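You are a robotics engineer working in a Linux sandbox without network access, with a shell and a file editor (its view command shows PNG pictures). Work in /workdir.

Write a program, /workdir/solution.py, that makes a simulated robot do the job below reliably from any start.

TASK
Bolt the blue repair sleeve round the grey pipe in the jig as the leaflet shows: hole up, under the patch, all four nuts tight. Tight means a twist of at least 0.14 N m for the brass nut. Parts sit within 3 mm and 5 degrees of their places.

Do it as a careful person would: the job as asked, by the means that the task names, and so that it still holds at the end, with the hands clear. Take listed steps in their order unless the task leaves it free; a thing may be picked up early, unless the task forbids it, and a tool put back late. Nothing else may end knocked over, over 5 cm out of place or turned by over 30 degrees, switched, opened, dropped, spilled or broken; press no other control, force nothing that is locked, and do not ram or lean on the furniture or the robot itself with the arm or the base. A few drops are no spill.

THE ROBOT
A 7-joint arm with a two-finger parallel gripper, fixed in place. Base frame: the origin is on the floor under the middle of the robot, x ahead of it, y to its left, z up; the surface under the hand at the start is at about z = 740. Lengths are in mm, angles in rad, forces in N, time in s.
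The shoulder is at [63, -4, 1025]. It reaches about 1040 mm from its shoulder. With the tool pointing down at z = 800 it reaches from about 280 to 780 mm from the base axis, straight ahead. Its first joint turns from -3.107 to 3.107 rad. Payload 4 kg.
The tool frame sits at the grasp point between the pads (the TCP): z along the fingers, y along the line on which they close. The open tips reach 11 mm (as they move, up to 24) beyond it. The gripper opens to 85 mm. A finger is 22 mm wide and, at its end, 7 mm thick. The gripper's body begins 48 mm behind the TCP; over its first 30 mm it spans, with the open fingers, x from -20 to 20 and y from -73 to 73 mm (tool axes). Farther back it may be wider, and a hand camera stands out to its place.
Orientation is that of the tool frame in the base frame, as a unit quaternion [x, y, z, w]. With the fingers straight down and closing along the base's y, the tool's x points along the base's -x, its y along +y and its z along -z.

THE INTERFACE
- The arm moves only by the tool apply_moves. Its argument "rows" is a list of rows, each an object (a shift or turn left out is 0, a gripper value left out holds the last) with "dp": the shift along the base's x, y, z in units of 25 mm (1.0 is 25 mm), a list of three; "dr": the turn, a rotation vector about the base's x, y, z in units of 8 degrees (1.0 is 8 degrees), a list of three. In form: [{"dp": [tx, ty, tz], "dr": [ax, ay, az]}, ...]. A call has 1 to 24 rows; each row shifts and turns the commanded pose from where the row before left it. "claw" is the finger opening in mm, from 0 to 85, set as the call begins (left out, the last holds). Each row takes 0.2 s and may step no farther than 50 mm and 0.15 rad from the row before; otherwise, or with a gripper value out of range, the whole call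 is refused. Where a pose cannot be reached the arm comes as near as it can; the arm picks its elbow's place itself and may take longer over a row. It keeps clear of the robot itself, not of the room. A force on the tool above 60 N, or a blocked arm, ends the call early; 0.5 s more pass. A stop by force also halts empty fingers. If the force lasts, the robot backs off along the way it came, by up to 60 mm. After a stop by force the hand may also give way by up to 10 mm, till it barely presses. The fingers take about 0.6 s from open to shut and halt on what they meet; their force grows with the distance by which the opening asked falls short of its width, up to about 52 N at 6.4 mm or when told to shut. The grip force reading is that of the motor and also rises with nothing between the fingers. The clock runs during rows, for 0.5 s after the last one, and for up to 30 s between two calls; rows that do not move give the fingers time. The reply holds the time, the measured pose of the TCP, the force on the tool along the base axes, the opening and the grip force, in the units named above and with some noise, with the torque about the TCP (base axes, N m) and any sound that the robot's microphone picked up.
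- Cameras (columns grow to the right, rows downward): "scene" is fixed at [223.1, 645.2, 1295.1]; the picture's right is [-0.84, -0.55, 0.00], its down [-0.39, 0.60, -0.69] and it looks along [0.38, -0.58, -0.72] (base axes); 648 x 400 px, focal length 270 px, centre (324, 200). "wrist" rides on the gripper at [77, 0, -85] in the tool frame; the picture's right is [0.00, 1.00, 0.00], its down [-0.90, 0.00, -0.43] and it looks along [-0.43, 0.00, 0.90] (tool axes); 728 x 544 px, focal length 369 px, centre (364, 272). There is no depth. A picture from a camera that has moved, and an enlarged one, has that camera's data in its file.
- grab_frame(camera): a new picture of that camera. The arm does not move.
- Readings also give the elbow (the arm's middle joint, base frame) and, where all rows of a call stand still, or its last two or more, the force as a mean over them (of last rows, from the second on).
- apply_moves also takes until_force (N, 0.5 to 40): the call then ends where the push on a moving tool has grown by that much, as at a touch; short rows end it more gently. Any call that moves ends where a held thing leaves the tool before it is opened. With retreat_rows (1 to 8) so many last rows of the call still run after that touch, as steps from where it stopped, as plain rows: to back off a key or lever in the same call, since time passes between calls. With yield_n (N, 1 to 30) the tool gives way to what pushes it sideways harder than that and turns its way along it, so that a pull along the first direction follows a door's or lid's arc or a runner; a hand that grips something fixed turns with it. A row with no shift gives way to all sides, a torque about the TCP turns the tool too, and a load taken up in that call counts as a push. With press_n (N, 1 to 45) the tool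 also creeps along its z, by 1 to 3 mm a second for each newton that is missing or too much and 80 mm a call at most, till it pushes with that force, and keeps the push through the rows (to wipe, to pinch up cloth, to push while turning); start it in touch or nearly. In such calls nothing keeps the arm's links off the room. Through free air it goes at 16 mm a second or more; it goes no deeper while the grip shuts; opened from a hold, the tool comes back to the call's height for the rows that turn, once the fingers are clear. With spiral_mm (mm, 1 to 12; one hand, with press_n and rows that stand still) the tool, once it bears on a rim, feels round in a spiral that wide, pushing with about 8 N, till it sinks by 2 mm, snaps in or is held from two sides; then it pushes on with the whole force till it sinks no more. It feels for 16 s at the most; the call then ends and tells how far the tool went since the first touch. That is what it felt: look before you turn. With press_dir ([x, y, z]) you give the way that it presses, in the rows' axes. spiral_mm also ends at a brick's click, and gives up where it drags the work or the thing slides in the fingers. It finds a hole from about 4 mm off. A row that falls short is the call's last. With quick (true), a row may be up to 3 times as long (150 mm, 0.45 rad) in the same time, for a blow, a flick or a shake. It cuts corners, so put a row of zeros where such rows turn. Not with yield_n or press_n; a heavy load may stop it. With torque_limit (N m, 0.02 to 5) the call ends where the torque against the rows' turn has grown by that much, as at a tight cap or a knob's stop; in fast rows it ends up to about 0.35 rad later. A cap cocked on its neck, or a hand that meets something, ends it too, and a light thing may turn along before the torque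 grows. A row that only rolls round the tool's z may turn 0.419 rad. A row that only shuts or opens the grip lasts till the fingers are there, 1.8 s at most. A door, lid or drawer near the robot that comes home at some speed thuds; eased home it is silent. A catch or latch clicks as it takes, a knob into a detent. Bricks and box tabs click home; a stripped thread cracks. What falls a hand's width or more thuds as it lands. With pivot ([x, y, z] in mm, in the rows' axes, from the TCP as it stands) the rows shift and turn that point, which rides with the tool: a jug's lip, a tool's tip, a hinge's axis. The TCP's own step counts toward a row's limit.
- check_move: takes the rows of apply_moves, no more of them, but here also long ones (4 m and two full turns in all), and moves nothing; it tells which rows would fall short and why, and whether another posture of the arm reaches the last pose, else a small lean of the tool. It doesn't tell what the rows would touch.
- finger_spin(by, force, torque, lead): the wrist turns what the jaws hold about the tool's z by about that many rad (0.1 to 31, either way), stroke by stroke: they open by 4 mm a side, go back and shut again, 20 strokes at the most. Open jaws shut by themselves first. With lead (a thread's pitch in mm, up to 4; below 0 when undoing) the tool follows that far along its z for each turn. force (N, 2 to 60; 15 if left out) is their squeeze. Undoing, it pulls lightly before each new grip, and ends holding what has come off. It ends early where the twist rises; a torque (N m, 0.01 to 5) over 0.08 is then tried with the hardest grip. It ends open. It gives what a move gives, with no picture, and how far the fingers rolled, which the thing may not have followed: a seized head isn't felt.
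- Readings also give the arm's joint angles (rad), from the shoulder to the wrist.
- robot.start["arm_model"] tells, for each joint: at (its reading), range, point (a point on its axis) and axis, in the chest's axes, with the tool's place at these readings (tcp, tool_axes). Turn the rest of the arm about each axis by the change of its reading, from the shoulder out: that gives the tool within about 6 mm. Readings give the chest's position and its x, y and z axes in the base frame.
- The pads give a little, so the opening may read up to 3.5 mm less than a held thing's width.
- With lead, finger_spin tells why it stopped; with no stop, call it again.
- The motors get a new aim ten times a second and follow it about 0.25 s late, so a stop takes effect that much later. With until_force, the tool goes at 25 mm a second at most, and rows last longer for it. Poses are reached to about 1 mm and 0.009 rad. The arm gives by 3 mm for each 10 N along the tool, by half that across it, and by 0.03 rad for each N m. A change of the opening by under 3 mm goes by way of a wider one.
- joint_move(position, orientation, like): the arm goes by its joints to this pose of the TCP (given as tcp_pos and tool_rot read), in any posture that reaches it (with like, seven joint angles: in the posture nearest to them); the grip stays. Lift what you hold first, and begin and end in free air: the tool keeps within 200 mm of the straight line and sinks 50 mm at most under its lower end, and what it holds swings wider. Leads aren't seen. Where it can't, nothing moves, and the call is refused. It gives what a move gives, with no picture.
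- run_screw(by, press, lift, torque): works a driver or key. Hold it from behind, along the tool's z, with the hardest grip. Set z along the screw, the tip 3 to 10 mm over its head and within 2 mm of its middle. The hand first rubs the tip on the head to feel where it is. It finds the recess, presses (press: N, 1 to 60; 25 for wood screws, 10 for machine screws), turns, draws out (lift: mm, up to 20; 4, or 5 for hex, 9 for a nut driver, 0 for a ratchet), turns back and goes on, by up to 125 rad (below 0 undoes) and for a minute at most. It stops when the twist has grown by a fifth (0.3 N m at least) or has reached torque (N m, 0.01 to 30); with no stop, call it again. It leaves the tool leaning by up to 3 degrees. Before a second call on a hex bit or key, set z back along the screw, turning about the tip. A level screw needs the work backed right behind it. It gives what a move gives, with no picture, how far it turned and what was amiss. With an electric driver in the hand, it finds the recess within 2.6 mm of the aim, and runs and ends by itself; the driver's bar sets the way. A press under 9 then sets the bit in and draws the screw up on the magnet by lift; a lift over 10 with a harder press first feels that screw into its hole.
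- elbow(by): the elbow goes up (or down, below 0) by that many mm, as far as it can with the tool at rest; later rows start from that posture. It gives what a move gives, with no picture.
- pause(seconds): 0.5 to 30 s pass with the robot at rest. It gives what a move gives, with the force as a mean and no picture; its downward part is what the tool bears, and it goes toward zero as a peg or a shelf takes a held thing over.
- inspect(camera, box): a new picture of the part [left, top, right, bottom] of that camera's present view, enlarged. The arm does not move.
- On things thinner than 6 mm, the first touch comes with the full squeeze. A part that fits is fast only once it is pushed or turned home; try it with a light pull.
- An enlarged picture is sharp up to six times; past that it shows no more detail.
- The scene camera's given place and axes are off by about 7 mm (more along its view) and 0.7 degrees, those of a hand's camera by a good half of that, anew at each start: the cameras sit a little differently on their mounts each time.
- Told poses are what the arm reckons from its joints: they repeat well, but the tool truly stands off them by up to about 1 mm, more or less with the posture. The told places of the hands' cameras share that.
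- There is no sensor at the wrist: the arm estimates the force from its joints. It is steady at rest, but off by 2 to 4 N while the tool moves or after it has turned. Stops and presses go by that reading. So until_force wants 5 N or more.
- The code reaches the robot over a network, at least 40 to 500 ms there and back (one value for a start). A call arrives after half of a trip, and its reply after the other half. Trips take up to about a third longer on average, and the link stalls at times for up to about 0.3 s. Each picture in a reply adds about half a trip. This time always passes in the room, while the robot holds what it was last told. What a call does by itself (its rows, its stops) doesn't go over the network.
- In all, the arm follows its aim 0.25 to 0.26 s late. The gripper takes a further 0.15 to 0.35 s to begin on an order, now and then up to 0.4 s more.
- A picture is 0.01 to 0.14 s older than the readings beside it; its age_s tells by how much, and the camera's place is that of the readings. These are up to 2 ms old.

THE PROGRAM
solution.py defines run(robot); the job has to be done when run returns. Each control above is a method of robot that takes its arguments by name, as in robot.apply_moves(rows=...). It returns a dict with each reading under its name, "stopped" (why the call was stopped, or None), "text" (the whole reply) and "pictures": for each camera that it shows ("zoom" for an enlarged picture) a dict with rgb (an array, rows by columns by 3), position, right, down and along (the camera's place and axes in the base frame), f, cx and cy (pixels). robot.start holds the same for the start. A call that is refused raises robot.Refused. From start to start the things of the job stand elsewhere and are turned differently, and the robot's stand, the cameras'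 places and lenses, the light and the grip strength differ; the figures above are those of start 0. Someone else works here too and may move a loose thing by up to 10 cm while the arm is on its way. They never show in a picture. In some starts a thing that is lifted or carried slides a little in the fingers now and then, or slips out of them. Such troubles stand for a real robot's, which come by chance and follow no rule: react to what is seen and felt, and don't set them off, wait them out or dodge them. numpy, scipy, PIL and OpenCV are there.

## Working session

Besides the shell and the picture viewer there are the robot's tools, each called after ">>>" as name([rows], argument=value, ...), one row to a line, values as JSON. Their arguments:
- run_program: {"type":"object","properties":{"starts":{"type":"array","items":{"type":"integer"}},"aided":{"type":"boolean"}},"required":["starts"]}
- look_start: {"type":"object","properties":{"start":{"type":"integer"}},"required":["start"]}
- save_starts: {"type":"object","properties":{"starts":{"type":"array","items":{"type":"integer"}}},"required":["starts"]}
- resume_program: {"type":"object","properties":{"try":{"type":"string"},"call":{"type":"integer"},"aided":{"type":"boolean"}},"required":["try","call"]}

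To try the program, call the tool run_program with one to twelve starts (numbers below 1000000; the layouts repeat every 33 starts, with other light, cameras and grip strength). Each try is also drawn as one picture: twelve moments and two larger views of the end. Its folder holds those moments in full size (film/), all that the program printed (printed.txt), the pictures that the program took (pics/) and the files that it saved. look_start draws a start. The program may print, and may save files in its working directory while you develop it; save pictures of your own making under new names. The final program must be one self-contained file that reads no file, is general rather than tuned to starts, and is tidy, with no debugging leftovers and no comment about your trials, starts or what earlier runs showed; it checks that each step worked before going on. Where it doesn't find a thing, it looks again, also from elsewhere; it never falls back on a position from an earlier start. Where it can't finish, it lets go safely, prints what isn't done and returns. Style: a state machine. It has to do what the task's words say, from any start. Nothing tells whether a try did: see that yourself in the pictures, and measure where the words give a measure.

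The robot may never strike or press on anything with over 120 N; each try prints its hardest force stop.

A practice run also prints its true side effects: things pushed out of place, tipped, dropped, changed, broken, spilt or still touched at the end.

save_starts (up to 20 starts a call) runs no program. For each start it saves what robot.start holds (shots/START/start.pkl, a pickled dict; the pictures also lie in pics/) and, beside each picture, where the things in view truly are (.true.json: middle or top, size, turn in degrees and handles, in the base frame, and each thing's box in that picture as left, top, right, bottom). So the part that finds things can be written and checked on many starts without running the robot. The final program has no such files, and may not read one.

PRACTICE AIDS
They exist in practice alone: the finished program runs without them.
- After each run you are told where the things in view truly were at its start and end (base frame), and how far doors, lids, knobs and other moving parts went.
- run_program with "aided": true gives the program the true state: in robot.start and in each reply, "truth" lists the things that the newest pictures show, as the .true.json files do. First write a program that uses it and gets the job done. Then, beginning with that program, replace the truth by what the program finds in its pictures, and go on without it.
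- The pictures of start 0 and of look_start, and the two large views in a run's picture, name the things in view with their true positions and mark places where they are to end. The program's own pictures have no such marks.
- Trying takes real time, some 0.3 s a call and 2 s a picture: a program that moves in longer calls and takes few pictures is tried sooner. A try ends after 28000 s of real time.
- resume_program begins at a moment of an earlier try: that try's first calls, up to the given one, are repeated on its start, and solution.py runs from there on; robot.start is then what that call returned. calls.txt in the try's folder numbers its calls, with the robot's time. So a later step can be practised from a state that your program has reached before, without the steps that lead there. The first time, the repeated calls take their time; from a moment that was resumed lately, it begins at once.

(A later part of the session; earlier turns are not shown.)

```bash
cd /workdir && cat src/a_geometry.py src/b_parts.py
```

```text
from collections import Counter, namedtuple
from contextlib import suppress
from functools import cached_property, lru_cache
from itertools import dropwhile, product

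import cv2
import numpy as np
from scipy.spatial.transform import Rotation

DEG = np.pi / 180
X, Y, Z = np.eye(3)


# ---------------------------------------------------------------- poses

def unit(v):
    v = np.asarray(v, float)
    return v / (np.linalg.norm(v, axis=-1, keepdims=True) + 1e-12)


def wrap(angle, period=2 * np.pi):
    return (angle + period / 2) % period - period / 2


def pose(rotation=np.eye(3), place=(0, 0, 0)):
    T = np.eye(4)
    T[:3, :3], T[:3, 3] = rotation, place
    return T


def shift(x=0.0, y=0.0, z=0.0):
    return pose(place=(x, y, z))


def turn(vector):
    return pose(cv2.Rodrigues(np.array(vector, float))[0])


def flat(x, y, z, yaw):
    return shift(x, y, z) @ turn(yaw * Z)


def nudge(six):
    """The pose of a shift (first three numbers) and a turn (last three); for rows of six, one pose each."""
    six = np.asarray(six, float)
    T = np.tile(np.eye(4), (*six.shape[:-1], 1, 1))
    T[..., :3, :3], T[..., :3, 3] = Rotation.from_rotvec(six[..., 3:6]).as_matrix(), six[..., :3]
    return T


def inverse(T):
    return pose(T[:3, :3].T, -T[:3, :3].T @ T[:3, 3])


def apply(T, points):
    return np.asarray(points, float) @ T[:3, :3].T + T[:3, 3]


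def turn_between(A, B):
    """The rotation vector, in base axes, that turns pose A into pose B."""
    return Rotation.from_matrix(B[:3, :3] @ A[:3, :3].T).as_rotvec()


def raised(place, height):
    return shift(z=height) @ place


def about(point, vector):
    """A turn by the rotation vector about a line through the point."""
    return shift(*point) @ turn(vector) @ shift(*-np.asarray(point))


def yaw_of(T):
    return np.arctan2(T[1, 0], T[0, 0])


def angle_between(a, b):
    return np.arccos(np.clip(unit(a) @ unit(b), -1, 1))


def swing(a, b):
    """The shortest rotation vector that takes direction a to direction b."""
    return unit(np.cross(a, b)) * angle_between(a, b)


def distance(A, B):
    return np.linalg.norm(A[:3, 3] - B[:3, 3])


def sideways(A, B):
    return np.linalg.norm(A[:2, 3] - B[:2, 3])


# ---------------------------------------------------------------- shapes

class Shape:
    """A rigid thing: edges to seek in pictures, and convex solids that hide and obstruct."""

    def __init__(self, spacing=2.5):
        self.spacing = spacing
        self.edges = np.zeros((0, 7))
        self.rods = []
        self.solids = []
        self.corners = []
        self.wire = np.zeros((0, 3))

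    def _add(self, points, tangents, weight):
        if weight:
            tangents = np.broadcast_to(tangents, points.shape)
            self.edges = np.vstack([self.edges, np.c_[points, tangents, np.full(len(points), weight)]])

    def _steps(self, length, least):
        count = max(least, int(length / self.spacing))
        return (np.arange(count)[:, None] + 0.5) / count

    def line(self, a, b, weight=1.0):
        a, b = np.array(a, float), np.array(b, float)
        self._add(a + self._steps(np.linalg.norm(b - a), 1) * (b - a), unit(b - a), weight)

    def arc(self, centre, axis, radius, start=0.0, end=2 * np.pi, weight=1.0):
        u, v = np.eye(3)[(axis + 1) % 3], np.eye(3)[(axis + 2) % 3]
        a = start + self._steps(radius * (end - start), 16) * (end - start)
        self._add(centre + radius * (np.cos(a) * u + np.sin(a) * v), np.cos(a) * v - np.sin(a) * u, weight)

    def prism(self, outline, axis, low, high, weight=1.0):
        """A convex outline, given in the two axes that follow `axis`, drawn out along it."""
        rings = [np.roll(np.c_[np.full(len(outline), h), outline], axis, axis=1).astype(float) for h in (low, high)]
        corners = np.vstack(rings)
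        along = np.eye(3)[axis]
        normals = np.vstack([unit(np.cross(np.roll(rings[0], -1, 0) - rings[0], along)), along, along])
        anchors = np.vstack([rings[0], rings[0][0], rings[1][0]])
        normals *= np.sign(np.sum(normals * (anchors - corners.mean(0)), 1))[:, None]
        self.solids.append((normals, np.sum(normals * anchors, 1)))
        self.corners.append(corners)
        wire = [self.wire, corners]
        for i in range(len(outline)):
            for a, b in [(rings[0][i], rings[1][i])] + [(ring[i - 1], ring[i]) for ring in rings]:
                self.line(a, b, weight)
                wire.append(np.linspace(a, b, int(np.linalg.norm(b - a) / 5) + 2)[1:-1])
        self.wire = np.vstack(wire)

    def box(self, xs, ys, zs, weight=1.0):
        self.prism([(xs[0], ys[0]), (xs[1], ys[0]), (xs[1], ys[1]), (xs[0], ys[1])], 2, *zs, weight)

    def rod(self, centre, axis, low, high, radius, weight=1.0):
        """A round bar; its outline depends on where it is seen from."""
        a = np.arange(12) * np.pi / 6
        self.prism(np.add(centre, radius * np.c_[np.cos(a), np.sin(a)]), axis, low, high, 0)
        self.outline(centre, axis, low, high, radius, weight)

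    def outline(self, centre, axis, low, high, radius, weight=1.0, above=-np.inf):
        heights = low + self._steps(high - low, 2) * (high - low)
        spine = np.roll(np.c_[heights, np.tile(centre, (len(heights), 1))], axis, axis=1)
        if weight:
            self.rods.append((spine, np.eye(3)[axis], radius, weight, above))

    def vault(self, height, inner, outer, half_length, start, end):
        """The solids of a curved wall round a line along x."""
        cuts = np.linspace(start, end, 7)
        for a, b in zip(cuts, cuts[1:]):
            rim = [(inner + 0.5, a), (outer, a), (outer, b), (inner + 0.5, b)]
            self.prism([(r * np.cos(t), height + r * np.sin(t)) for r, t in rim], 0, -half_length, half_length, 0)

    def seen_from(self, eye):
        """Rows of point, tangent and weight: all edges, and the outlines that an eye sees."""
        rows = [self.edges]
        for spine, along, radius, weight, above in self.rods:
            out = eye - spine[0]
            out = out - along * (out @ along)
            cosine = min(radius / np.linalg.norm(out), 1.0)
            for side in (-1, 1):
                offset = radius * (cosine * unit(out) + side * np.sqrt(1 - cosine ** 2) * np.cross(along, unit(out)))
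                if spine[0, 2] + offset[2] > above:
                    rows.append(np.c_[spine + offset, np.tile([*along, weight], (len(spine), 1))])
        return np.vstack(rows)

    def sight(self, eye, points):
        """For each point, the share of the way from the eye that is free of the shape: below 1 if it is hidden."""
        free = np.ones(len(points))
        rays = points - eye
        for normals, offsets in self.solids:
            rate = rays @ normals.T + 1e-9
            t = (offsets - 0.3 - normals @ eye) / rate
            enter = np.where(rate < 0, t, 0).max(1, initial=0)
            free = np.minimum(free, np.where(enter < np.where(rate > 0, t, 1).min(1, initial=1), enter, 1))
        return free

    def gap(self, points):
        """How far each point is outside the shape, at the least; below zero inside it."""
        return np.min([(points @ normals.T - offsets).max(1) for normals, offsets in self.solids], axis=0)

    @cached_property
    def bounds(self):
        """The middle and the half sizes of the box round the shape."""
        return (self.wire.max(0) + self.wire.min(0)) / 2, np.ptp(self.wire, axis=0) / 2

    def nearest(self, other, place, limit):
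        """The least gap to the edges of another shape at a pose in this one's frame, or the limit if that is less."""
        (middle, half), (its_middle, its_half) = self.bounds, other.bounds
        if (np.abs(apply(place, its_middle) - middle) > half + limit + np.abs(place[:3, :3]) @ its_half).any():
            return limit
        points = apply(place, other.wire)
        points = points[(np.abs(points - middle) < half + limit).all(1)]
        return min(self.gap(points).min(), limit) if len(points) else limit


def clearance(movers, others, limit):
    """The least gap between two lists of (shape, pose), or the limit if that is less."""
    least = limit
    for (shape, place), (other, there) in product(movers, others):
        into = inverse(there) @ place
        least = min(least, other.nearest(shape, into, limit), shape.nearest(other, inverse(into), limit))
        if least < 0:
            break
    return least


# ---------------------------------------------------------------- the things of the job
# x runs along the pipe (or the long side), z up from the underside; lengths in mm.

PIPE_RADIUS = 13.4
RING_RADIUS = 8.6
PLATE_TOP = 10.0
AXIS_HEIGHT = 22.4
STUD_TOP = 52.4
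BOSS_TOP = 20.0
WASHER_HEIGHT = 3.0
NUT_HEIGHT = 10.0
PEG_SHOULDER = 25.6
STUDS = [(17.0, 30.5), (-17.0, -30.5), (-17.0, 30.5), (17.0, -30.5)]
PEGS = (-60.0, -20.0, 20.0, 60.0)
SIDES = (-1, 1)
PARTS = ("lower shell", "pipe", "patch", "upper shell")
WASHERS = tuple(f"washer {k}" for k in (1, 2, 3, 4))
NUTS = tuple(f"nut {k}" for k in (1, 2, 3, 4))


def add_vee(shape, xs, foot, notch):
    for side in SIDES:
        shape.prism([(0, foot), (side * 22, foot), (side * 22, notch + 15), (side * 15, notch + 15), (0, notch)],
                    0, *xs, 0.5)


def jig_shape():
    shape = Shape(3.5)
    shape.box((-117.4, 117.4), (-49.6, 49.6), (0, PLATE_TOP), 0.4)
    for s in SIDES:
        shape.box((s * 102.5, s * 113.6), (-21.8, 21.8), (PLATE_TOP, 33.6), 0.3)
        add_vee(shape, (s * 80, s * 96), PLATE_TOP, 12.7)
        rail = [(0, PLATE_TOP), (6.1, PLATE_TOP), (6.1, 17), (2, 17), (0, 14.5)]
        shape.prism([(s * (22.5 + out), z) for out, z in rail], 0, -29.5, 29.5)
        shape.prism([(z, s * (30.5 + out)) for out, z in rail], 1, -21.5, 21.5)
        for t in SIDES:
            shape.arc((s * 100, t * 38, 11), 2, 3.45)
    return shape


def lower_shape():
    shape = Shape(2.0)
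    shape.box((-29.8, 29.8), (-22, 22), (0, 4), 0.3)
    shape.vault(AXIS_HEIGHT, PIPE_RADIUS, 21, 29.6, np.pi + 0.05, 2 * np.pi - 0.05)
    for s in SIDES:
        shape.box((-29.7, 29.7), (s * 16.5, s * 41.2), (14.5, 22.1), 0.5)
        shape.box((-29.8, 29.8), (s * 17, s * 22), (0, 14.5), 0)
        shape.line((-29.5, s * PIPE_RADIUS, 22.1), (29.5, s * PIPE_RADIUS, 22.1), 0.5)
        for radius in (PIPE_RADIUS, 16.5):
            shape.arc((s * 29.6, 0, AXIS_HEIGHT), 0, radius, np.pi + 0.1, 2 * np.pi - 0.1, 0.5)
    for stud in STUDS:
        shape.rod(stud, 2, 22.1, STUD_TOP - 2, 3.96, 0.7)
        shape.rod(stud, 2, STUD_TOP - 2, STUD_TOP, 3.0, 0)
        shape.arc((*stud, STUD_TOP), 2, 3.0)
    return shape


def upper_shape():
    shape = Shape(2.0)
    shape.vault(0, 16.5, 21, 30, 0.1, np.pi - 0.1)
    shape.outline((0, 0), 0, -30, 30, 21, above=8)
    for s in SIDES:
        shape.box((-30, 30), (s * 19.4, s * 41.5), (0, 8.1), 0.5)
        shape.arc((s * 30, 0, 0.1), 0, 16.5, 0.1, np.pi - 0.1)
        shape.arc((s * 30, 0, 0.1), 0, 21, 0.4, np.pi - 0.4)
    for stud in STUDS:
        shape.rod(stud, 2, 8.1, BOSS_TOP, 9.9, 0.5)
        shape.arc((*stud, BOSS_TOP), 2, 9.75, weight=0.7)
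        shape.arc((*stud, BOSS_TOP), 2, 4.7, weight=1.5)
    return shape


def patch_shape():
    """Its origin lies on the axis of its curve, a little under its long edges."""
    shape = Shape(2.0)
    rim = 0.112
    shape.vault(0, PIPE_RADIUS, 16.45, 28, rim, np.pi - rim)
    shape.outline((0, 0), 0, -28, 28, 16.45, above=2.5)
    for s in SIDES:
        shape.line((-28, s * 16.35, 1.85), (28, s * 16.35, 1.85))
        shape.arc((s * 28, 0, 0), 0, 16.45, rim, np.pi - rim)
        shape.arc((s * 28, 0, 0), 0, 13.5, rim, np.pi - rim, 0.4)
    return shape


def pipe_shape():
    """Its origin is its middle, and its z points up wherever the hole is."""
    shape = Shape(2.5)
    shape.rod((0, 0), 0, -100, 100, PIPE_RADIUS, 0.6)
    for s in SIDES:
        shape.arc((s * 100, 0, 0), 0, PIPE_RADIUS, weight=1.5)
        shape.arc((s * 100, 0, 0), 0, 10.6)
    return shape


def washer_shape():
    """Its origin is its middle."""
    shape = Shape(1.0)
    shape.rod((0, 0), 2, -WASHER_HEIGHT / 2, WASHER_HEIGHT / 2, 9.25, 0)
    for s, radius in product(SIDES, (4.57, 9.25)):
        shape.arc((0, 0, s * WASHER_HEIGHT / 2), 2, radius)
    return shape


def nut_shape():
    """Its origin is its middle, and two of its flats face along y."""
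    shape = Shape(0.8)
    a = np.arange(6) * np.pi / 3
    shape.prism(7.52 * np.c_[np.cos(a), np.sin(a)], 2, -NUT_HEIGHT / 2, NUT_HEIGHT / 2)
    for s in SIDES:
        shape.arc((0, 0, s * NUT_HEIGHT / 2), 2, 4.25, weight=1.5)
    return shape


def board_shape():
    shape = Shape(3.5)
    shape.box((-81.8, 81.8), (-37.8, 37.8), (0, 13.8))
    for x in PEGS:
        for s in SIDES:
            shape.rod((x, s * 20), 2, 13.8, PEG_SHOULDER, 5.7, 0)
            shape.arc((x, s * 20, 29), 2, 4.0, weight=0.3)
    return shape


def rest_shape():
    shape = Shape(3.0)
    shape.box((-70, 70), (-19.5, 19.5), (0, 7.5))
    for s in SIDES:
        add_vee(shape, (s * 54, s * 70), 0, 8.5)
    return shape


def wrench_shape():
    """The tee wrench, standing in its block."""
    shape = Shape(3.5)
    shape.box((-45, 45), (-27, 27), (0, 40))
    shape.rod((0, 0), 2, 40, 118, 7, 0)
    shape.rod((0, 118), 0, -48, 48, 8)
    return shape


def backdrop_shape():
    """The space that is left to the leaning leaflet and to whatever else stands behind the work."""
    shape = Shape()
    shape.prism([(0, 0), (0, 250), (340, 250)], 1, -500, 500, 0)
    return shape


def bench_shape():
    shape = Shape()
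    shape.box((0, 1200), (-300, 1000), (-100, -0.5), 0)
    return shape


BENCH = bench_shape()
SHAPES = {"jig": jig_shape(), "lower shell": lower_shape(), "upper shell": upper_shape(), "patch": patch_shape(),
          "pipe": pipe_shape(), "washer": washer_shape(), "nut": nut_shape(), "peg board": board_shape(),
          "pipe rest": rest_shape(), "wrench": wrench_shape(), "backdrop": backdrop_shape()}


def kind_of(name):
    return name.rstrip(" 1234")


def shape_of(name):
    return SHAPES[kind_of(name)]


def standing(name):
    """How high a thing's origin is over what it stands on."""
    return -shape_of(name).wire[:, 2].min()


def upright(name, place):
    """Of the poses in which a thing looks the same, the one whose z points up most and whose x is most level."""
    if name == "pipe":
        return place @ turn(np.arctan2(-place[2, 1], place[2, 2]) * X)
    step = {"washer": 15, "nut": 60}.get(kind_of(name))
    if step is None:
        return place
    alike = [place @ turn(flip * X) @ turn(yaw * DEG * Z) for flip in (0, np.pi) for yaw in range(0, 180, step)]
    return max(alike, key=lambda T: T[2, 2] - abs(T[2, 0]))


# ---------------------------------------------------------------- the gripper, in the tool frame

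FULLY_OPEN = 85.0
CAMERA_TILT = np.arcsin(0.4301)
TOLD_MOUNT = shift(76.9, 0, -84.7) @ turn(-CAMERA_TILT * Y) @ turn(np.pi / 2 * Z)


def tip_reach(opening):
    """How far the tips stand beyond the TCP: the fingers swing on links."""
    return np.sqrt(57.49 ** 2 - (opening / 2 - 5.6) ** 2) - 33.3


@lru_cache(maxsize=None)
def gripper_shape(opening):
    shape = Shape(1.5)
    half, tip = opening / 2, tip_reach(opening)
    for s in SIDES:
        inner, outer = s * half, s * (half + 6.6)
        shape.box((-11, 11), (inner, outer), (tip - 37.2, tip), 0)
        shape.box((-7.5, 7.5), (outer, s * (half + 14)), (tip - 40, tip - 12), 0)
        for x, y in ((11, inner), (11, outer), (-11, inner)):
            shape.line((x, y, tip - 6), (x, y, tip - 35))
        shape.line((11, inner + s, tip - 3.05), (11, outer - s, tip - 3.05), 5.0)
        link = [(half + 1, tip - 38), (half + 15, tip - 38), (24, -80), (4, -80)]
        shape.prism([(s * y, z) for y, z in link], 0, -19.5, 19.5, 0)
        brace = [(half + 10, tip - 41), (half + 33, tip - 44), (68 - opening / 9, -85), (25, -85)]
        shape.prism([(s * y, z) for y, z in brace], 0, -14, 14, 0)
    shape.box((-20, 20), (-22, 22), (-90, -66), 0)
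    return shape


def wrist_shape():
    """The gripper's body and the camera on it."""
    shape = Shape()
    shape.rod((0, 0), 2, -350, -85, 48, 0)
    shape.box((40, 105), (-48, 48), (-130, -70), 0)
    return shape


WRIST = wrist_shape()


def hand_at(tool, opening):
    return [(gripper_shape(round(opening)), tool), (WRIST, tool)]
```

```bash
cd /workdir && cat src/c_vision.py
```

```text
# ---------------------------------------------------------------- pictures

def ramp(value, zero, one):
    return np.clip((value - zero) / (one - zero), 0, 1)


def blur(image, sigma):
    return cv2.GaussianBlur(image, (0, 0), sigma)


def sample(image, pixels):
    """The image at a two-dimensional array of (column, row) places."""
    return np.float32(cv2.remap(image, np.float32(pixels), None, cv2.INTER_LINEAR, borderMode=cv2.BORDER_REPLICATE))


def grain(image, sigma):
    """The direction across edges as a double angle, of length near 1 on a clear edge and 0 elsewhere."""
    soft = blur(image, sigma)
    gx, gy = (cv2.Sobel(soft, cv2.CV_32F, *order) * sigma / 8 for order in ((1, 0), (0, 1)))
    xx, yy, xy = (gx * gx).sum(2), (gy * gy).sum(2), (gx * gy).sum(2)
    level = xx + yy
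    return np.dstack([xx - yy, 2 * xy]) / (0.5 * level + 0.5 * cv2.dilate(level, np.ones((3, 3))) + 6e-4)[..., None]


class Mount:
    """The wrist camera's place on the tool and its colour cast; all views share them, and so their calibration."""

    def __init__(self):
        self.pose = TOLD_MOUNT
        self.cast = np.zeros(3, np.float32)

    def balance(self, views):
        """Takes the commonest hue in wide views for grey."""
        logs = np.vstack([view.log[::8, ::8].reshape(-1, 3) for view in views])
        self.cast += np.median(logs - logs.mean(1, keepdims=True), axis=0)


class View:
    """A picture of the wrist camera."""

    def __init__(self, picture, opening, mount):
        self.mount = mount
        self.rgb = blur(np.asarray(picture["rgb"], np.uint8), 0.7)
        self.f = picture["f"]
        self.centre = np.array([picture["cx"], picture["cy"]]) - 0.5
        self.size = np.array(self.rgb.shape[1::-1])
        axes = Rotation.from_matrix(np.c_[picture["right"], picture["down"], picture["along"]]).as_matrix()
        self.hand = pose(axes, picture["position"]) @ inverse(TOLD_MOUNT)
        self.gripper = gripper_shape(round(opening, 1))
        self._grains = {}
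        self._free = None

    @property
    def log(self):
        return cv2.LUT(self.rgb, np.log(np.arange(20, 276, dtype=np.float32))) - self.mount.cast

    @property
    def camera(self):
        return self.hand @ self.mount.pose

    def pixels(self, in_camera):
        return in_camera[..., :2] / np.maximum(in_camera[..., 2:], 1.0) * self.f + self.centre

    def project(self, points):
        return self.pixels(apply(inverse(self.camera), points))

    def scale(self, point):
        """Pixels per mm at that point."""
        return self.f / max(apply(inverse(self.camera), point)[2], 30.0)

    def in_frame(self, pixels):
        return ((pixels > 3) & (pixels < self.size - 4)).all(-1)

    def past_gripper(self, pixels):
        """Which pixels lie in the picture and well clear of the gripper's outline."""
        if self._free is None or self._free[0] is not self.mount.pose:
            free = np.ones(self.rgb.shape[:2], np.uint8)
            for corners in self.gripper.corners:
                outline = self.pixels(apply(inverse(self.mount.pose), corners))
                cv2.fillConvexPoly(free, cv2.convexHull(outline.round().astype(np.int32)), 0)
            slack = 41 if self.mount.pose is TOLD_MOUNT else 7
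            self._free = (self.mount.pose, cv2.erode(free, np.ones((slack, slack), np.uint8)))
        at = np.clip(pixels.round().astype(int), 0, self.size - 1)
        return self.in_frame(pixels) & (self._free[1][at[..., 1], at[..., 0]] > 0)

    def grain(self, pixels, slack):
        """The edge directions at the pixels, gathered from about `slack` pixels round them."""
        level = int(np.clip(round(np.log2(max(slack, 1.0))), 0, 4))
        if level not in self._grains:
            self._grains[level] = np.uint8(128.5 + 127 * blur(grain(self.log, 0.8 + 0.2 * level), 0.6 * 2 ** level))
        return (sample(self._grains[level], pixels) - 128) / 127

    def edge_offsets(self, pixels, normals, reach):
        """For each pixel, the way along its normal to the likeliest edge, and whether there is one."""
        step = max(1.0, reach / 12)
        count = int(np.ceil(reach / step)) + 2
        ways = np.arange(-count, count + 1) * step
        lines = pixels[:, None] + normals[:, None] * ways[None, :, None]
        beside = normals[:, None, ::-1] * [-1, 1]
        profile = sum(sample(self.rgb, lines + k * beside) for k in (-1.5, 0, 1.5)) / 3
        slope = np.linalg.norm(profile[:, 2:] - profile[:, :-2], axis=2) / 2
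        slope *= 140 / (profile.mean((1, 2))[:, None] + 30)
        before, here, after = slope[:, :-2], slope[:, 1:-1], slope[:, 2:]
        peak = (here > before) & (here >= after) & (here > 3.5)
        way = ways[2:-2] + step * np.where(peak, 0.5 * (before - after) / (before - 2 * here + after - 1e-6), 0)
        merit = peak * np.sqrt(np.minimum(here, 40)) * np.exp(-2 * (way / reach) ** 2)
        best = merit.argmax(1)[:, None]
        return np.take_along_axis(way, best, 1)[:, 0], merit.max(1) > 0


# ---------------------------------------------------------------- fitting shapes to pictures

def visible_edges(view, shape, seen, others):
    """The edge rows of a shape at pose `seen` in the camera's frame that nothing hides, with pixels and normals."""
    eye = inverse(seen)[:3, 3]
    rows = shape.seen_from(eye)
    pixels = view.pixels(apply(seen, rows[:, :3]))
    rows = rows[view.in_frame(pixels) if shape is view.gripper else view.past_gripper(pixels)]
    rows = rows[shape.sight(eye, rows[:, :3]) == 1]
    for other, place in others:
        into = inverse(place) @ view.camera
        rows = rows[other.sight(into[:3, 3], apply(into @ seen, rows[:, :3])) == 1]
    pixels = view.pixels(apply(seen, rows[:, :3]))
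    tangents = view.pixels(apply(seen, rows[:, :3] + 0.1 * rows[:, 3:6])) - pixels
    return rows, pixels, unit(tangents[:, ::-1] * [-1, 1])


def adjust(terms, spread, reaches):
    """Robust least squares on edge distances.

    A term is (view, shape, others, seen), where seen(x) is the shape's pose in the camera's frame.
    `spread` is the prior spread of each unknown, `reaches` how far to seek edges in each round, in mm.
    """
    spread = np.maximum(spread, 1e-6)
    x = np.zeros(len(spread))
    for reach in reaches:
        errors, slopes, weights = [], [], []
        for view, shape, others, seen in terms:
            rows, pixels, normals = visible_edges(view, shape, seen(x), others)
            if len(rows) < 5:
                continue
            span = max(2.5, reach * view.f / np.median(apply(seen(x), rows[:, :3])[:, 2]))
            way, found = view.edge_offsets(pixels, normals, span)
            noise = max(0.4, 0.2 * span)
            moved = [view.pixels(apply(seen(x + dx), rows[:, :3])) - pixels for dx in 1e-4 * np.eye(len(x))]
            slopes.append(np.sum(np.array(moved) * normals, 2).T / (1e-4 * noise))
            errors.append(-way / noise)
            weights.append(found * rows[:, 6] ** 2)
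        if not errors:
            break
        error, slope, weight = np.concatenate(errors), np.vstack(slopes), np.concatenate(weights)
        dx = np.zeros(len(x))
        for _ in range(8):
            weighted = slope.T * (0.3 * weight / (1 + (error + slope @ dx) ** 2) ** 1.5)
            dx = -np.linalg.solve(weighted @ slope + np.diag(spread ** -2), weighted @ error + x / spread ** 2)
        x += dx
    return x


def agreement(shape, places, views, others=(), slack=0.0):
    """How well the pictures' edges follow the shape at each of some nearby poses, from 0 to about 1."""
    places = np.asarray(places)
    total, weight = np.zeros(len(places)), 0.0
    for view in views:
        seen = inverse(view.camera) @ places
        rows = visible_edges(view, shape, seen[0], others)[0]
        stride = 1 + len(rows) * len(places) // 60000
        rows = rows[::stride]
        if len(rows):
            points = rows[:, :3] @ seen[:, :3, :3].transpose(0, 2, 1) + seen[:, None, :3, 3]
            pixels = view.pixels(points)
            t = unit(view.pixels(points + 0.1 * rows[:, 3:6] @ seen[:, :3, :3].transpose(0, 2, 1)) - pixels)
            found = view.grain(pixels, slack * view.scale(places[0, :3, 3]))
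            match = found[..., 0] * (t[..., 1] ** 2 - t[..., 0] ** 2) - found[..., 1] * 2 * t[..., 0] * t[..., 1]
            total += stride * (match * view.in_frame(pixels)) @ rows[:, 6]
            weight += stride * rows[:, 6].sum()
    return total / max(weight, 0.15 * shape.edges[:, 6].sum())


def in_frame_of(frame, place):
    """A function from six small numbers to `place` shifted and turned by them in the axes of `frame`, or its own."""
    frame = place if frame is None else frame
    local = inverse(frame) @ place
    return lambda six: frame @ nudge(six) @ local


def intrusion(shape, places, others):
    """How much is taken off the score of each pose for reaching into other things."""
    points = shape.wire[::1 + len(shape.wire) // 150] @ places[:, :3, :3].transpose(0, 2, 1) + places[:, None, :3, 3]
    depths = np.zeros(points.shape[:2])
    for other, there in others:
        local = apply(inverse(there), points)
        near = (np.abs(local - other.bounds[0]) < other.bounds[1]).all(2)
        depths[near] = np.maximum(depths[near], -other.gap(local[near]))
    return 0.03 * np.maximum(depths.max(1) - 2, 0)


def home_in(shape, place, views, spread, others=(), frame=None, rounds=5):
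    """A coarse search within `spread` of a pose: round by round, new trial poses are bred from the best."""
    random, moved = np.random.default_rng(0), in_frame_of(frame, place)
    size = np.abs(shape.edges[:, :2]).max()
    slack = min(0.25 * max(*spread[:3], size * max(spread[3:])), 0.12 * size, 2.0)
    trials = np.vstack([np.zeros(6), random.uniform(-1, 1, (80 * rounds, 6))])
    for k in range(rounds):
        places = moved(trials * spread)
        scores = agreement(shape, [place, *places], views, others, slack * 0.3 ** (k / rounds))[1:]
        best = trials[np.argsort(intrusion(shape, places, others) - scores)[:4 * rounds]]
        a, b, c = best[random.integers(len(best), size=(3, 150))]
        trials = np.vstack([best, np.clip(a + 0.5 * (b - c) + random.normal(0, 0.1 * 0.8 ** k, a.shape), -1.2, 1.2)])
    return moved(best[0] * spread)


def score_of(found):
    return found[0]


def fit(shape, place, views, spread, others=(), frame=None, reaches=(2.0, 1.2, 0.7, 0.5)):
    """The agreement and the pose, near `place`, that suit the pictures best."""
    moved = in_frame_of(frame, place)
    terms = [(view, shape, others, lambda x, into=inverse(view.camera): into @ moved(x)) for view in views]
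    place = moved(adjust(terms, spread, reaches))
    return float(agreement(shape, [place], views, others)[0]), place


def recognise(shape, guess, views, spread, others=(), frame=None, rounds=5):
    """The score and the pose of a shape that lies within `spread` of a guess."""
    starts = (guess, home_in(shape, guess, views, spread, others, frame, rounds))
    fits = [fit(shape, start, views, np.divide(spread, 3), others, frame) for start in starts]
    return max(((score - intrusion(shape, place[None], others)[0], place) for score, place in fits), key=score_of)


def leeway(shape, across, up=0.15, tilt=0.0):
    """The spread of a pose whose points may lie that many mm off: across, up, and by tilting."""
    length, width = np.abs(shape.wire[:, :2]).max(0)
    return np.array([across, across, up, tilt / width, tilt / length, across / max(length, width)])


def locate(shape, guess, views, others, across, up):
    """The score and the pose of a thing that most likely lies level, but may lean on something."""
    level = recognise(shape, flat(*guess[:3, 3], yaw_of(guess)), views, leeway(shape, across, up), others)
    leaning = recognise(shape, guess, views, leeway(shape, across, up, up), others, rounds=10)
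    return leaning if leaning[0] > level[0] + 0.03 else level


def calibrate(jig, views):
    """Sets the camera's place on the tool from views of the jig and the fingers; gives the jig's pose."""
    mount = views[0].mount
    fingers = views[0].gripper
    moved = home_in(fingers, views[0].hand, views[:1], (9, 9, 9, 0, 0, 0), rounds=7)
    mount.pose = inverse(moved) @ views[0].camera
    jig = home_in(SHAPES["jig"], jig, views, (10, 10, 4, 0, 0, 0.03))
    start, terms = mount.pose, []
    for k, view in enumerate(views):
        def jig_seen(x, k=k, hand=view.hand):
            camera = shift(*x[10 + 3 * k:13 + 3 * k]) @ hand @ nudge(x[:6]) @ start
            return inverse(camera) @ jig @ flat(*x[6:10])
        terms.append((view, SHAPES["jig"], (), jig_seen))
        terms.append((view, view.gripper, (), lambda x: inverse(nudge(x[:6]) @ start)))
    spread = [2, 2, 2, 0.02, 0.02, 0.02, 5, 5, 5, 0.03] + [0.05] * 3 * len(views)
    x = adjust(terms, np.array(spread), (4, 3, 2, 1.5, 1, 0.7, 0.5, 0.5))
    mount.pose = nudge(x[:6]) @ start
    return jig @ flat(*x[6:10])


# ---------------------------------------------------------------- finding things on the bench

def colours(log):
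    """How much each pixel of a log picture looks like each material."""
    warm = log[..., 0] - log[..., 2] + 0.04
    green = log[..., 1] - (log[..., 0] + log[..., 2]) / 2
    light = log.mean(-1)
    around = blur(cv2.dilate(blur(light, 2), np.ones((21, 21))), 5)
    grey = ramp(np.abs(warm + 0.05), 0.36, 0.22) * ramp(np.abs(green), 0.15, 0.08)
    return {"wood": ramp(warm, 0.22, 0.4) * ramp(green, -0.15, -0.05),
            "blue": ramp(warm, -0.28, -0.55) * ramp(green, -0.3, -0.18),
            "red": ramp(warm, 0.3, 0.6) * ramp(green, -0.12, -0.25),
            "black": grey * ramp(around - light, 0.4, 0.8) * ramp(light, 4.9, 4.5),
            "grey": grey}


def bareness(log):
    """How much each pixel looks like bare bench."""
    return np.minimum(1 - np.linalg.norm(grain(log, 1.0), axis=2), colours(log)["grey"])


class Chart:
    """Views laid flat on a level plane over the bench; rows run along x and columns along y."""
    CELL = 2.0

    def __init__(self, views, height, spots, margin):
        low, high = np.min(spots, axis=0) - margin, np.max(spots, axis=0) + margin
        ticks = [np.arange(low[k], high[k], self.CELL, dtype=np.float32) for k in (0, 1)]
        self.points = np.dstack(np.meshgrid(*ticks, np.float32(height), indexing="ij"))
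        self.layers = []
        for view in views:
            pixels = view.project(self.points)
            steep = ramp(unit(view.camera[:3, 3] - self.points)[..., 2], 0.5, 1.0) ** 2
            soft = blur(view.log, max(0.3, 0.35 * self.CELL * view.f / (view.camera[2, 3] - height)))
            self.layers.append(np.float16(np.dstack([sample(soft, pixels), steep * view.past_gripper(pixels)])))

    def mean(self, measure):
        total, weights = 0.0, 0.01
        for layer in map(np.float32, self.layers):
            total += np.atleast_3d(measure(layer[..., :3])) * layer[..., 3:]
            weights += layer[..., 3:]
        return np.float32(np.squeeze(total / weights))

    def under(self, image, length, width, yaw):
        """The mean of the image under a turned rectangle round each cell."""
        count = int(np.hypot(length, width) / 2 / self.CELL) + 1
        x, y = np.mgrid[-count:count + 1, -count:count + 1] * self.CELL
        kernel = (ramp(length / 2 - np.abs(x * np.cos(yaw) + y * np.sin(yaw)), -1, 1)
                  * ramp(width / 2 - np.abs(y * np.cos(yaw) - x * np.sin(yaw)), -1, 1))
        return cv2.filter2D(image, -1, (kernel / kernel.sum()).astype(np.float32), borderType=cv2.BORDER_CONSTANT)

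    def peaks(self, merit, yaws, count, apart):
        """The (x, y, yaw) at which the images merit(yaw) are highest, no two alike."""
        merits, found = np.array([np.uint8(255 * np.clip(merit(yaw), 0, 1)) for yaw in yaws]), []
        for _ in range(count):
            k, i, j = np.unravel_index(merits.argmax(), merits.shape)
            if merits[k, i, j] < 8:
                break
            found.append((*self.points[i, j, :2], yaws[k]))
            local = apply(inverse(flat(*self.points[i, j], yaws[k])), self.points)
            near = (np.abs(local[..., 0]) < apart[0]) & (np.abs(local[..., 1]) < apart[1])
            merits[np.abs(wrap(yaws - yaws[k], np.pi))[:, None, None] < apart[2] * near] = 0
        return found

    def blobs(self, colour, length, width, slot, count):
        """Where a rectangle of that colour stands out, with a slot of another colour down its middle."""
        image = self.mean(lambda log: colours(log)[colour])
        face, grown = length * (width - slot), (length + 16) * (width + 16)

        def merit(yaw):
            whole, middle = (length * size * self.under(image, length, size, yaw) for size in (width, slot))
            inside = whole - middle
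            border = grown * self.under(image, length + 16, width + 16, yaw) - inside
            return inside / face - border / (grown - face)

        return self.peaks(merit, np.arange(0, 180, 7.5) * DEG, count, (length / 2, width / 2, 28 * DEG))

    def bars(self, length, width, count):
        """Where a grey band is shaded along its whole length, as a round bar is."""
        grey = self.mean(lambda log: colours(log)["grey"] - colours(log)["black"])
        edges = self.mean(lambda log: grain(log, 0.7))

        def merit(yaw):
            shaded = self.under(edges @ np.float32([np.cos(2 * yaw), -np.sin(2 * yaw)]), length, width + 6, yaw)
            return shaded * ramp(self.under(grey, length, width - 8, yaw), 0.55, 0.9)

        return self.peaks(merit, np.arange(0, 180, 3.0) * DEG, count, (length / 3, width / 2, 20 * DEG))


# The coloured face of a thing: its size, a slot down its middle, and its height over the thing's origin.
Face = namedtuple("Face", "colour length width slot height")
FACES = {"jig": Face("wood", 235, 100, 0, 10), "peg board": Face("wood", 164, 76, 0, 14),
         "pipe rest": Face("wood", 140, 42, 0, 10), "wrench": Face("red", 96, 16, 0, 118),
         "lower shell": Face("blue", 60, 83, 32, 22), "upper shell": Face("blue", 60, 83, 0, 14),
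         "pipe": Face("grey", 200, 27, 0, 8), "patch": Face("black", 56, 33, 0, 10)}

# How a small part may have come to rest: its roll and its yaw, in degrees, and the height of its middle.
STANCES = {"washer": [(0, 0, 2)] + [(40, yaw, 6) for yaw in range(0, 360, 45)],
           "nut": [(0, yaw, 5) for yaw in (0, 20, 40)] + [(90, yaw, 6.5) for yaw in range(0, 180, 20)]}


def best_views(shape, place, views, count):
    """The views that show most of a shape."""
    points, middle = apply(place, shape.edges[::5, :3]), place[:3, 3]
    shares = np.array([view.past_gripper(view.project(points)).mean() for view in views])
    merits = shares ** 2 * [view.scale(middle) * unit(view.camera[:3, 3] - middle)[2] ** 2 for view in views]
    return [views[k] for k in np.argsort(-merits)[:count] if shares[k] > 0.3]


def paint(face, place, views):
    """How well a face has the right colour, from 0 to 1."""
    middle = apply(place, face.height * Z)
    chart = Chart(views, middle[2], [middle], face.length / 2 + 40)
    x, y, _ = np.abs(apply(inverse(flat(*middle, yaw_of(place))), chart.points)).transpose(2, 0, 1)
    inside = (x < face.length / 2 - 3) & (y < face.width / 2 - 4) & (y >= 0.6 * face.slot)
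    return ramp(chart.mean(lambda log: colours(log)[face.colour])[inside].mean(), 0.1, 0.55)


def detect_large(kind, views, level, spots, margin, others):
    """Yields the score and the pose for each likely place of a thing that shows by its colour or its shading."""
    shape, face = SHAPES[kind], FACES[kind]
    chart = Chart(views, level + standing(kind) + face.height, spots, margin + face.length / 2)
    for x, y, yaw in chart.bars(face.length, face.width, 12) if kind == "pipe" else chart.blobs(*face[:4], 8):
        guess = flat(x, y, level + standing(kind), yaw)
        near = best_views(shape, guess, views, 4)
        if not near:
            continue
        if kind == "pipe":
            guess = home_in(shape, raised(guess, 9), near, (0, 12, 16, 0, 0.15, 0.06), others, rounds=10)
            guess = home_in(shape, guess, near, (70, 0, 0, 0, 0, 0), others, rounds=2)
            score, place = recognise(shape, guess, near, (4, 8, 8, 0, 0.08, 0.04), others, rounds=10)
        else:
            score, place = recognise(shape, guess, near, leeway(shape, 13), others)
            if score < 0.4 and kind in PARTS:
                score, place = max((score, place), locate(shape, raised(guess, 15), near, others, 14, 20), key=score_of)
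        score *= paint(face, place, near)
        yield score, place
        if score > 0.5:
            return


def detect_small(kind, views, level, spots, margin, others):
    """The same for a washer or a nut, which is tried in every stance all over the tops of the other things."""
    shape, guesses = SHAPES[kind], []
    tile = np.array(list(product(np.arange(-14, 15, 2), np.arange(-14, 15, 2), [level])))
    taken = [place[:2, 3] for other, place in others if other is shape]
    low, high = np.min(spots, axis=0) - margin, np.max(spots, axis=0) + margin
    for x, y in product(*(np.arange(low[k] + 15, high[k] + 15, 30) for k in (0, 1))):
        eye, points = np.array([x, y, level + 2000]), tile + [x, y, 0]
        sights = [other.sight(apply(inverse(place), eye), apply(inverse(place), points)) for other, place in others]
        tops = eye + (points - eye) * np.min(sights, axis=0)[:, None]
        tops = [shift(*top) for top in tops if all(np.linalg.norm(top[:2] - spot) > 8 for spot in taken)]
        near = best_views(shape, shift(x, y, level), views, 3)
        for roll, yaw, height in STANCES[kind]:
            places = np.array([shift(x, y, level), *tops]) @ flat(0, 0, height, yaw * DEG) @ turn(roll * DEG * X)
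            scores = agreement(shape, places, near, (), 1.0)[1:]
            guesses.append((scores.max(), places[1 + scores.argmax()]))
    tried = []
    for _, guess in sorted(guesses, key=score_of, reverse=True):
        near = best_views(shape, guess, views, 3)
        if near and len(tried) < 24 and sum(sideways(guess, other) < 8 for other in tried) < 2:
            tried.append(guess)
            score, place = recognise(shape, guess, near, leeway(shape, 3, 5, 4), others, rounds=8)
            if all(np.linalg.norm(place[:2, 3] - spot) > 6 for spot in taken):
                yield score, place


def hole_roll(pipe, views, others):
    """The turn about the pipe's x from its z to the yellow ring round the hole; None if no ring shows."""
    step = 0.2
    rolls = np.linspace(-np.pi, np.pi, round(2 * np.pi * PIPE_RADIUS / step), endpoint=False)
    x, roll = np.meshgrid(np.arange(-80, 81) * step, rolls)
    outward = np.dstack([0 * x, -np.sin(roll), np.cos(roll)])
    points = apply(pipe, x[..., None] * X + PIPE_RADIUS * outward)
    total, weights = 0.0, 0.02
    for view in views:
        eye, pixels = view.camera[:3, 3], view.project(points)
        weight = ramp(np.sum(unit(eye - points) * (outward @ pipe[:3, :3].T), 2), 0.35, 1) * view.past_gripper(pixels)
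        for shape, place in others:
            weight *= shape.sight(apply(inverse(place), eye), apply(inverse(place), points[:, 80]))[:, None] == 1
        log = sample(view.log, pixels)
        yellow = log[..., :2].mean(2) - log[..., 2]
        total = total + weight * ramp(yellow - np.percentile(yellow, 20, axis=1, keepdims=True), 0.1, 0.35)
        weights = weights + weight
    around, along = np.mgrid[-70:71, -60:61] * step
    off_ring = np.abs(np.hypot(PIPE_RADIUS * np.sin(around / PIPE_RADIUS), along) - RING_RADIUS)
    on, beside = ramp(off_ring, 1.0, 0.2), ramp(np.abs(off_ring - 2.2), 1.0, 0.2)
    image = np.pad(total / weights, ((70, 70), (0, 0)), mode="wrap")
    match = cv2.filter2D(image, -1, on / on.sum() - beside / beside.sum())[70:-70, 60:-60].max(1)
    return rolls[match.argmax()] if match.max() > 0.15 else None
```

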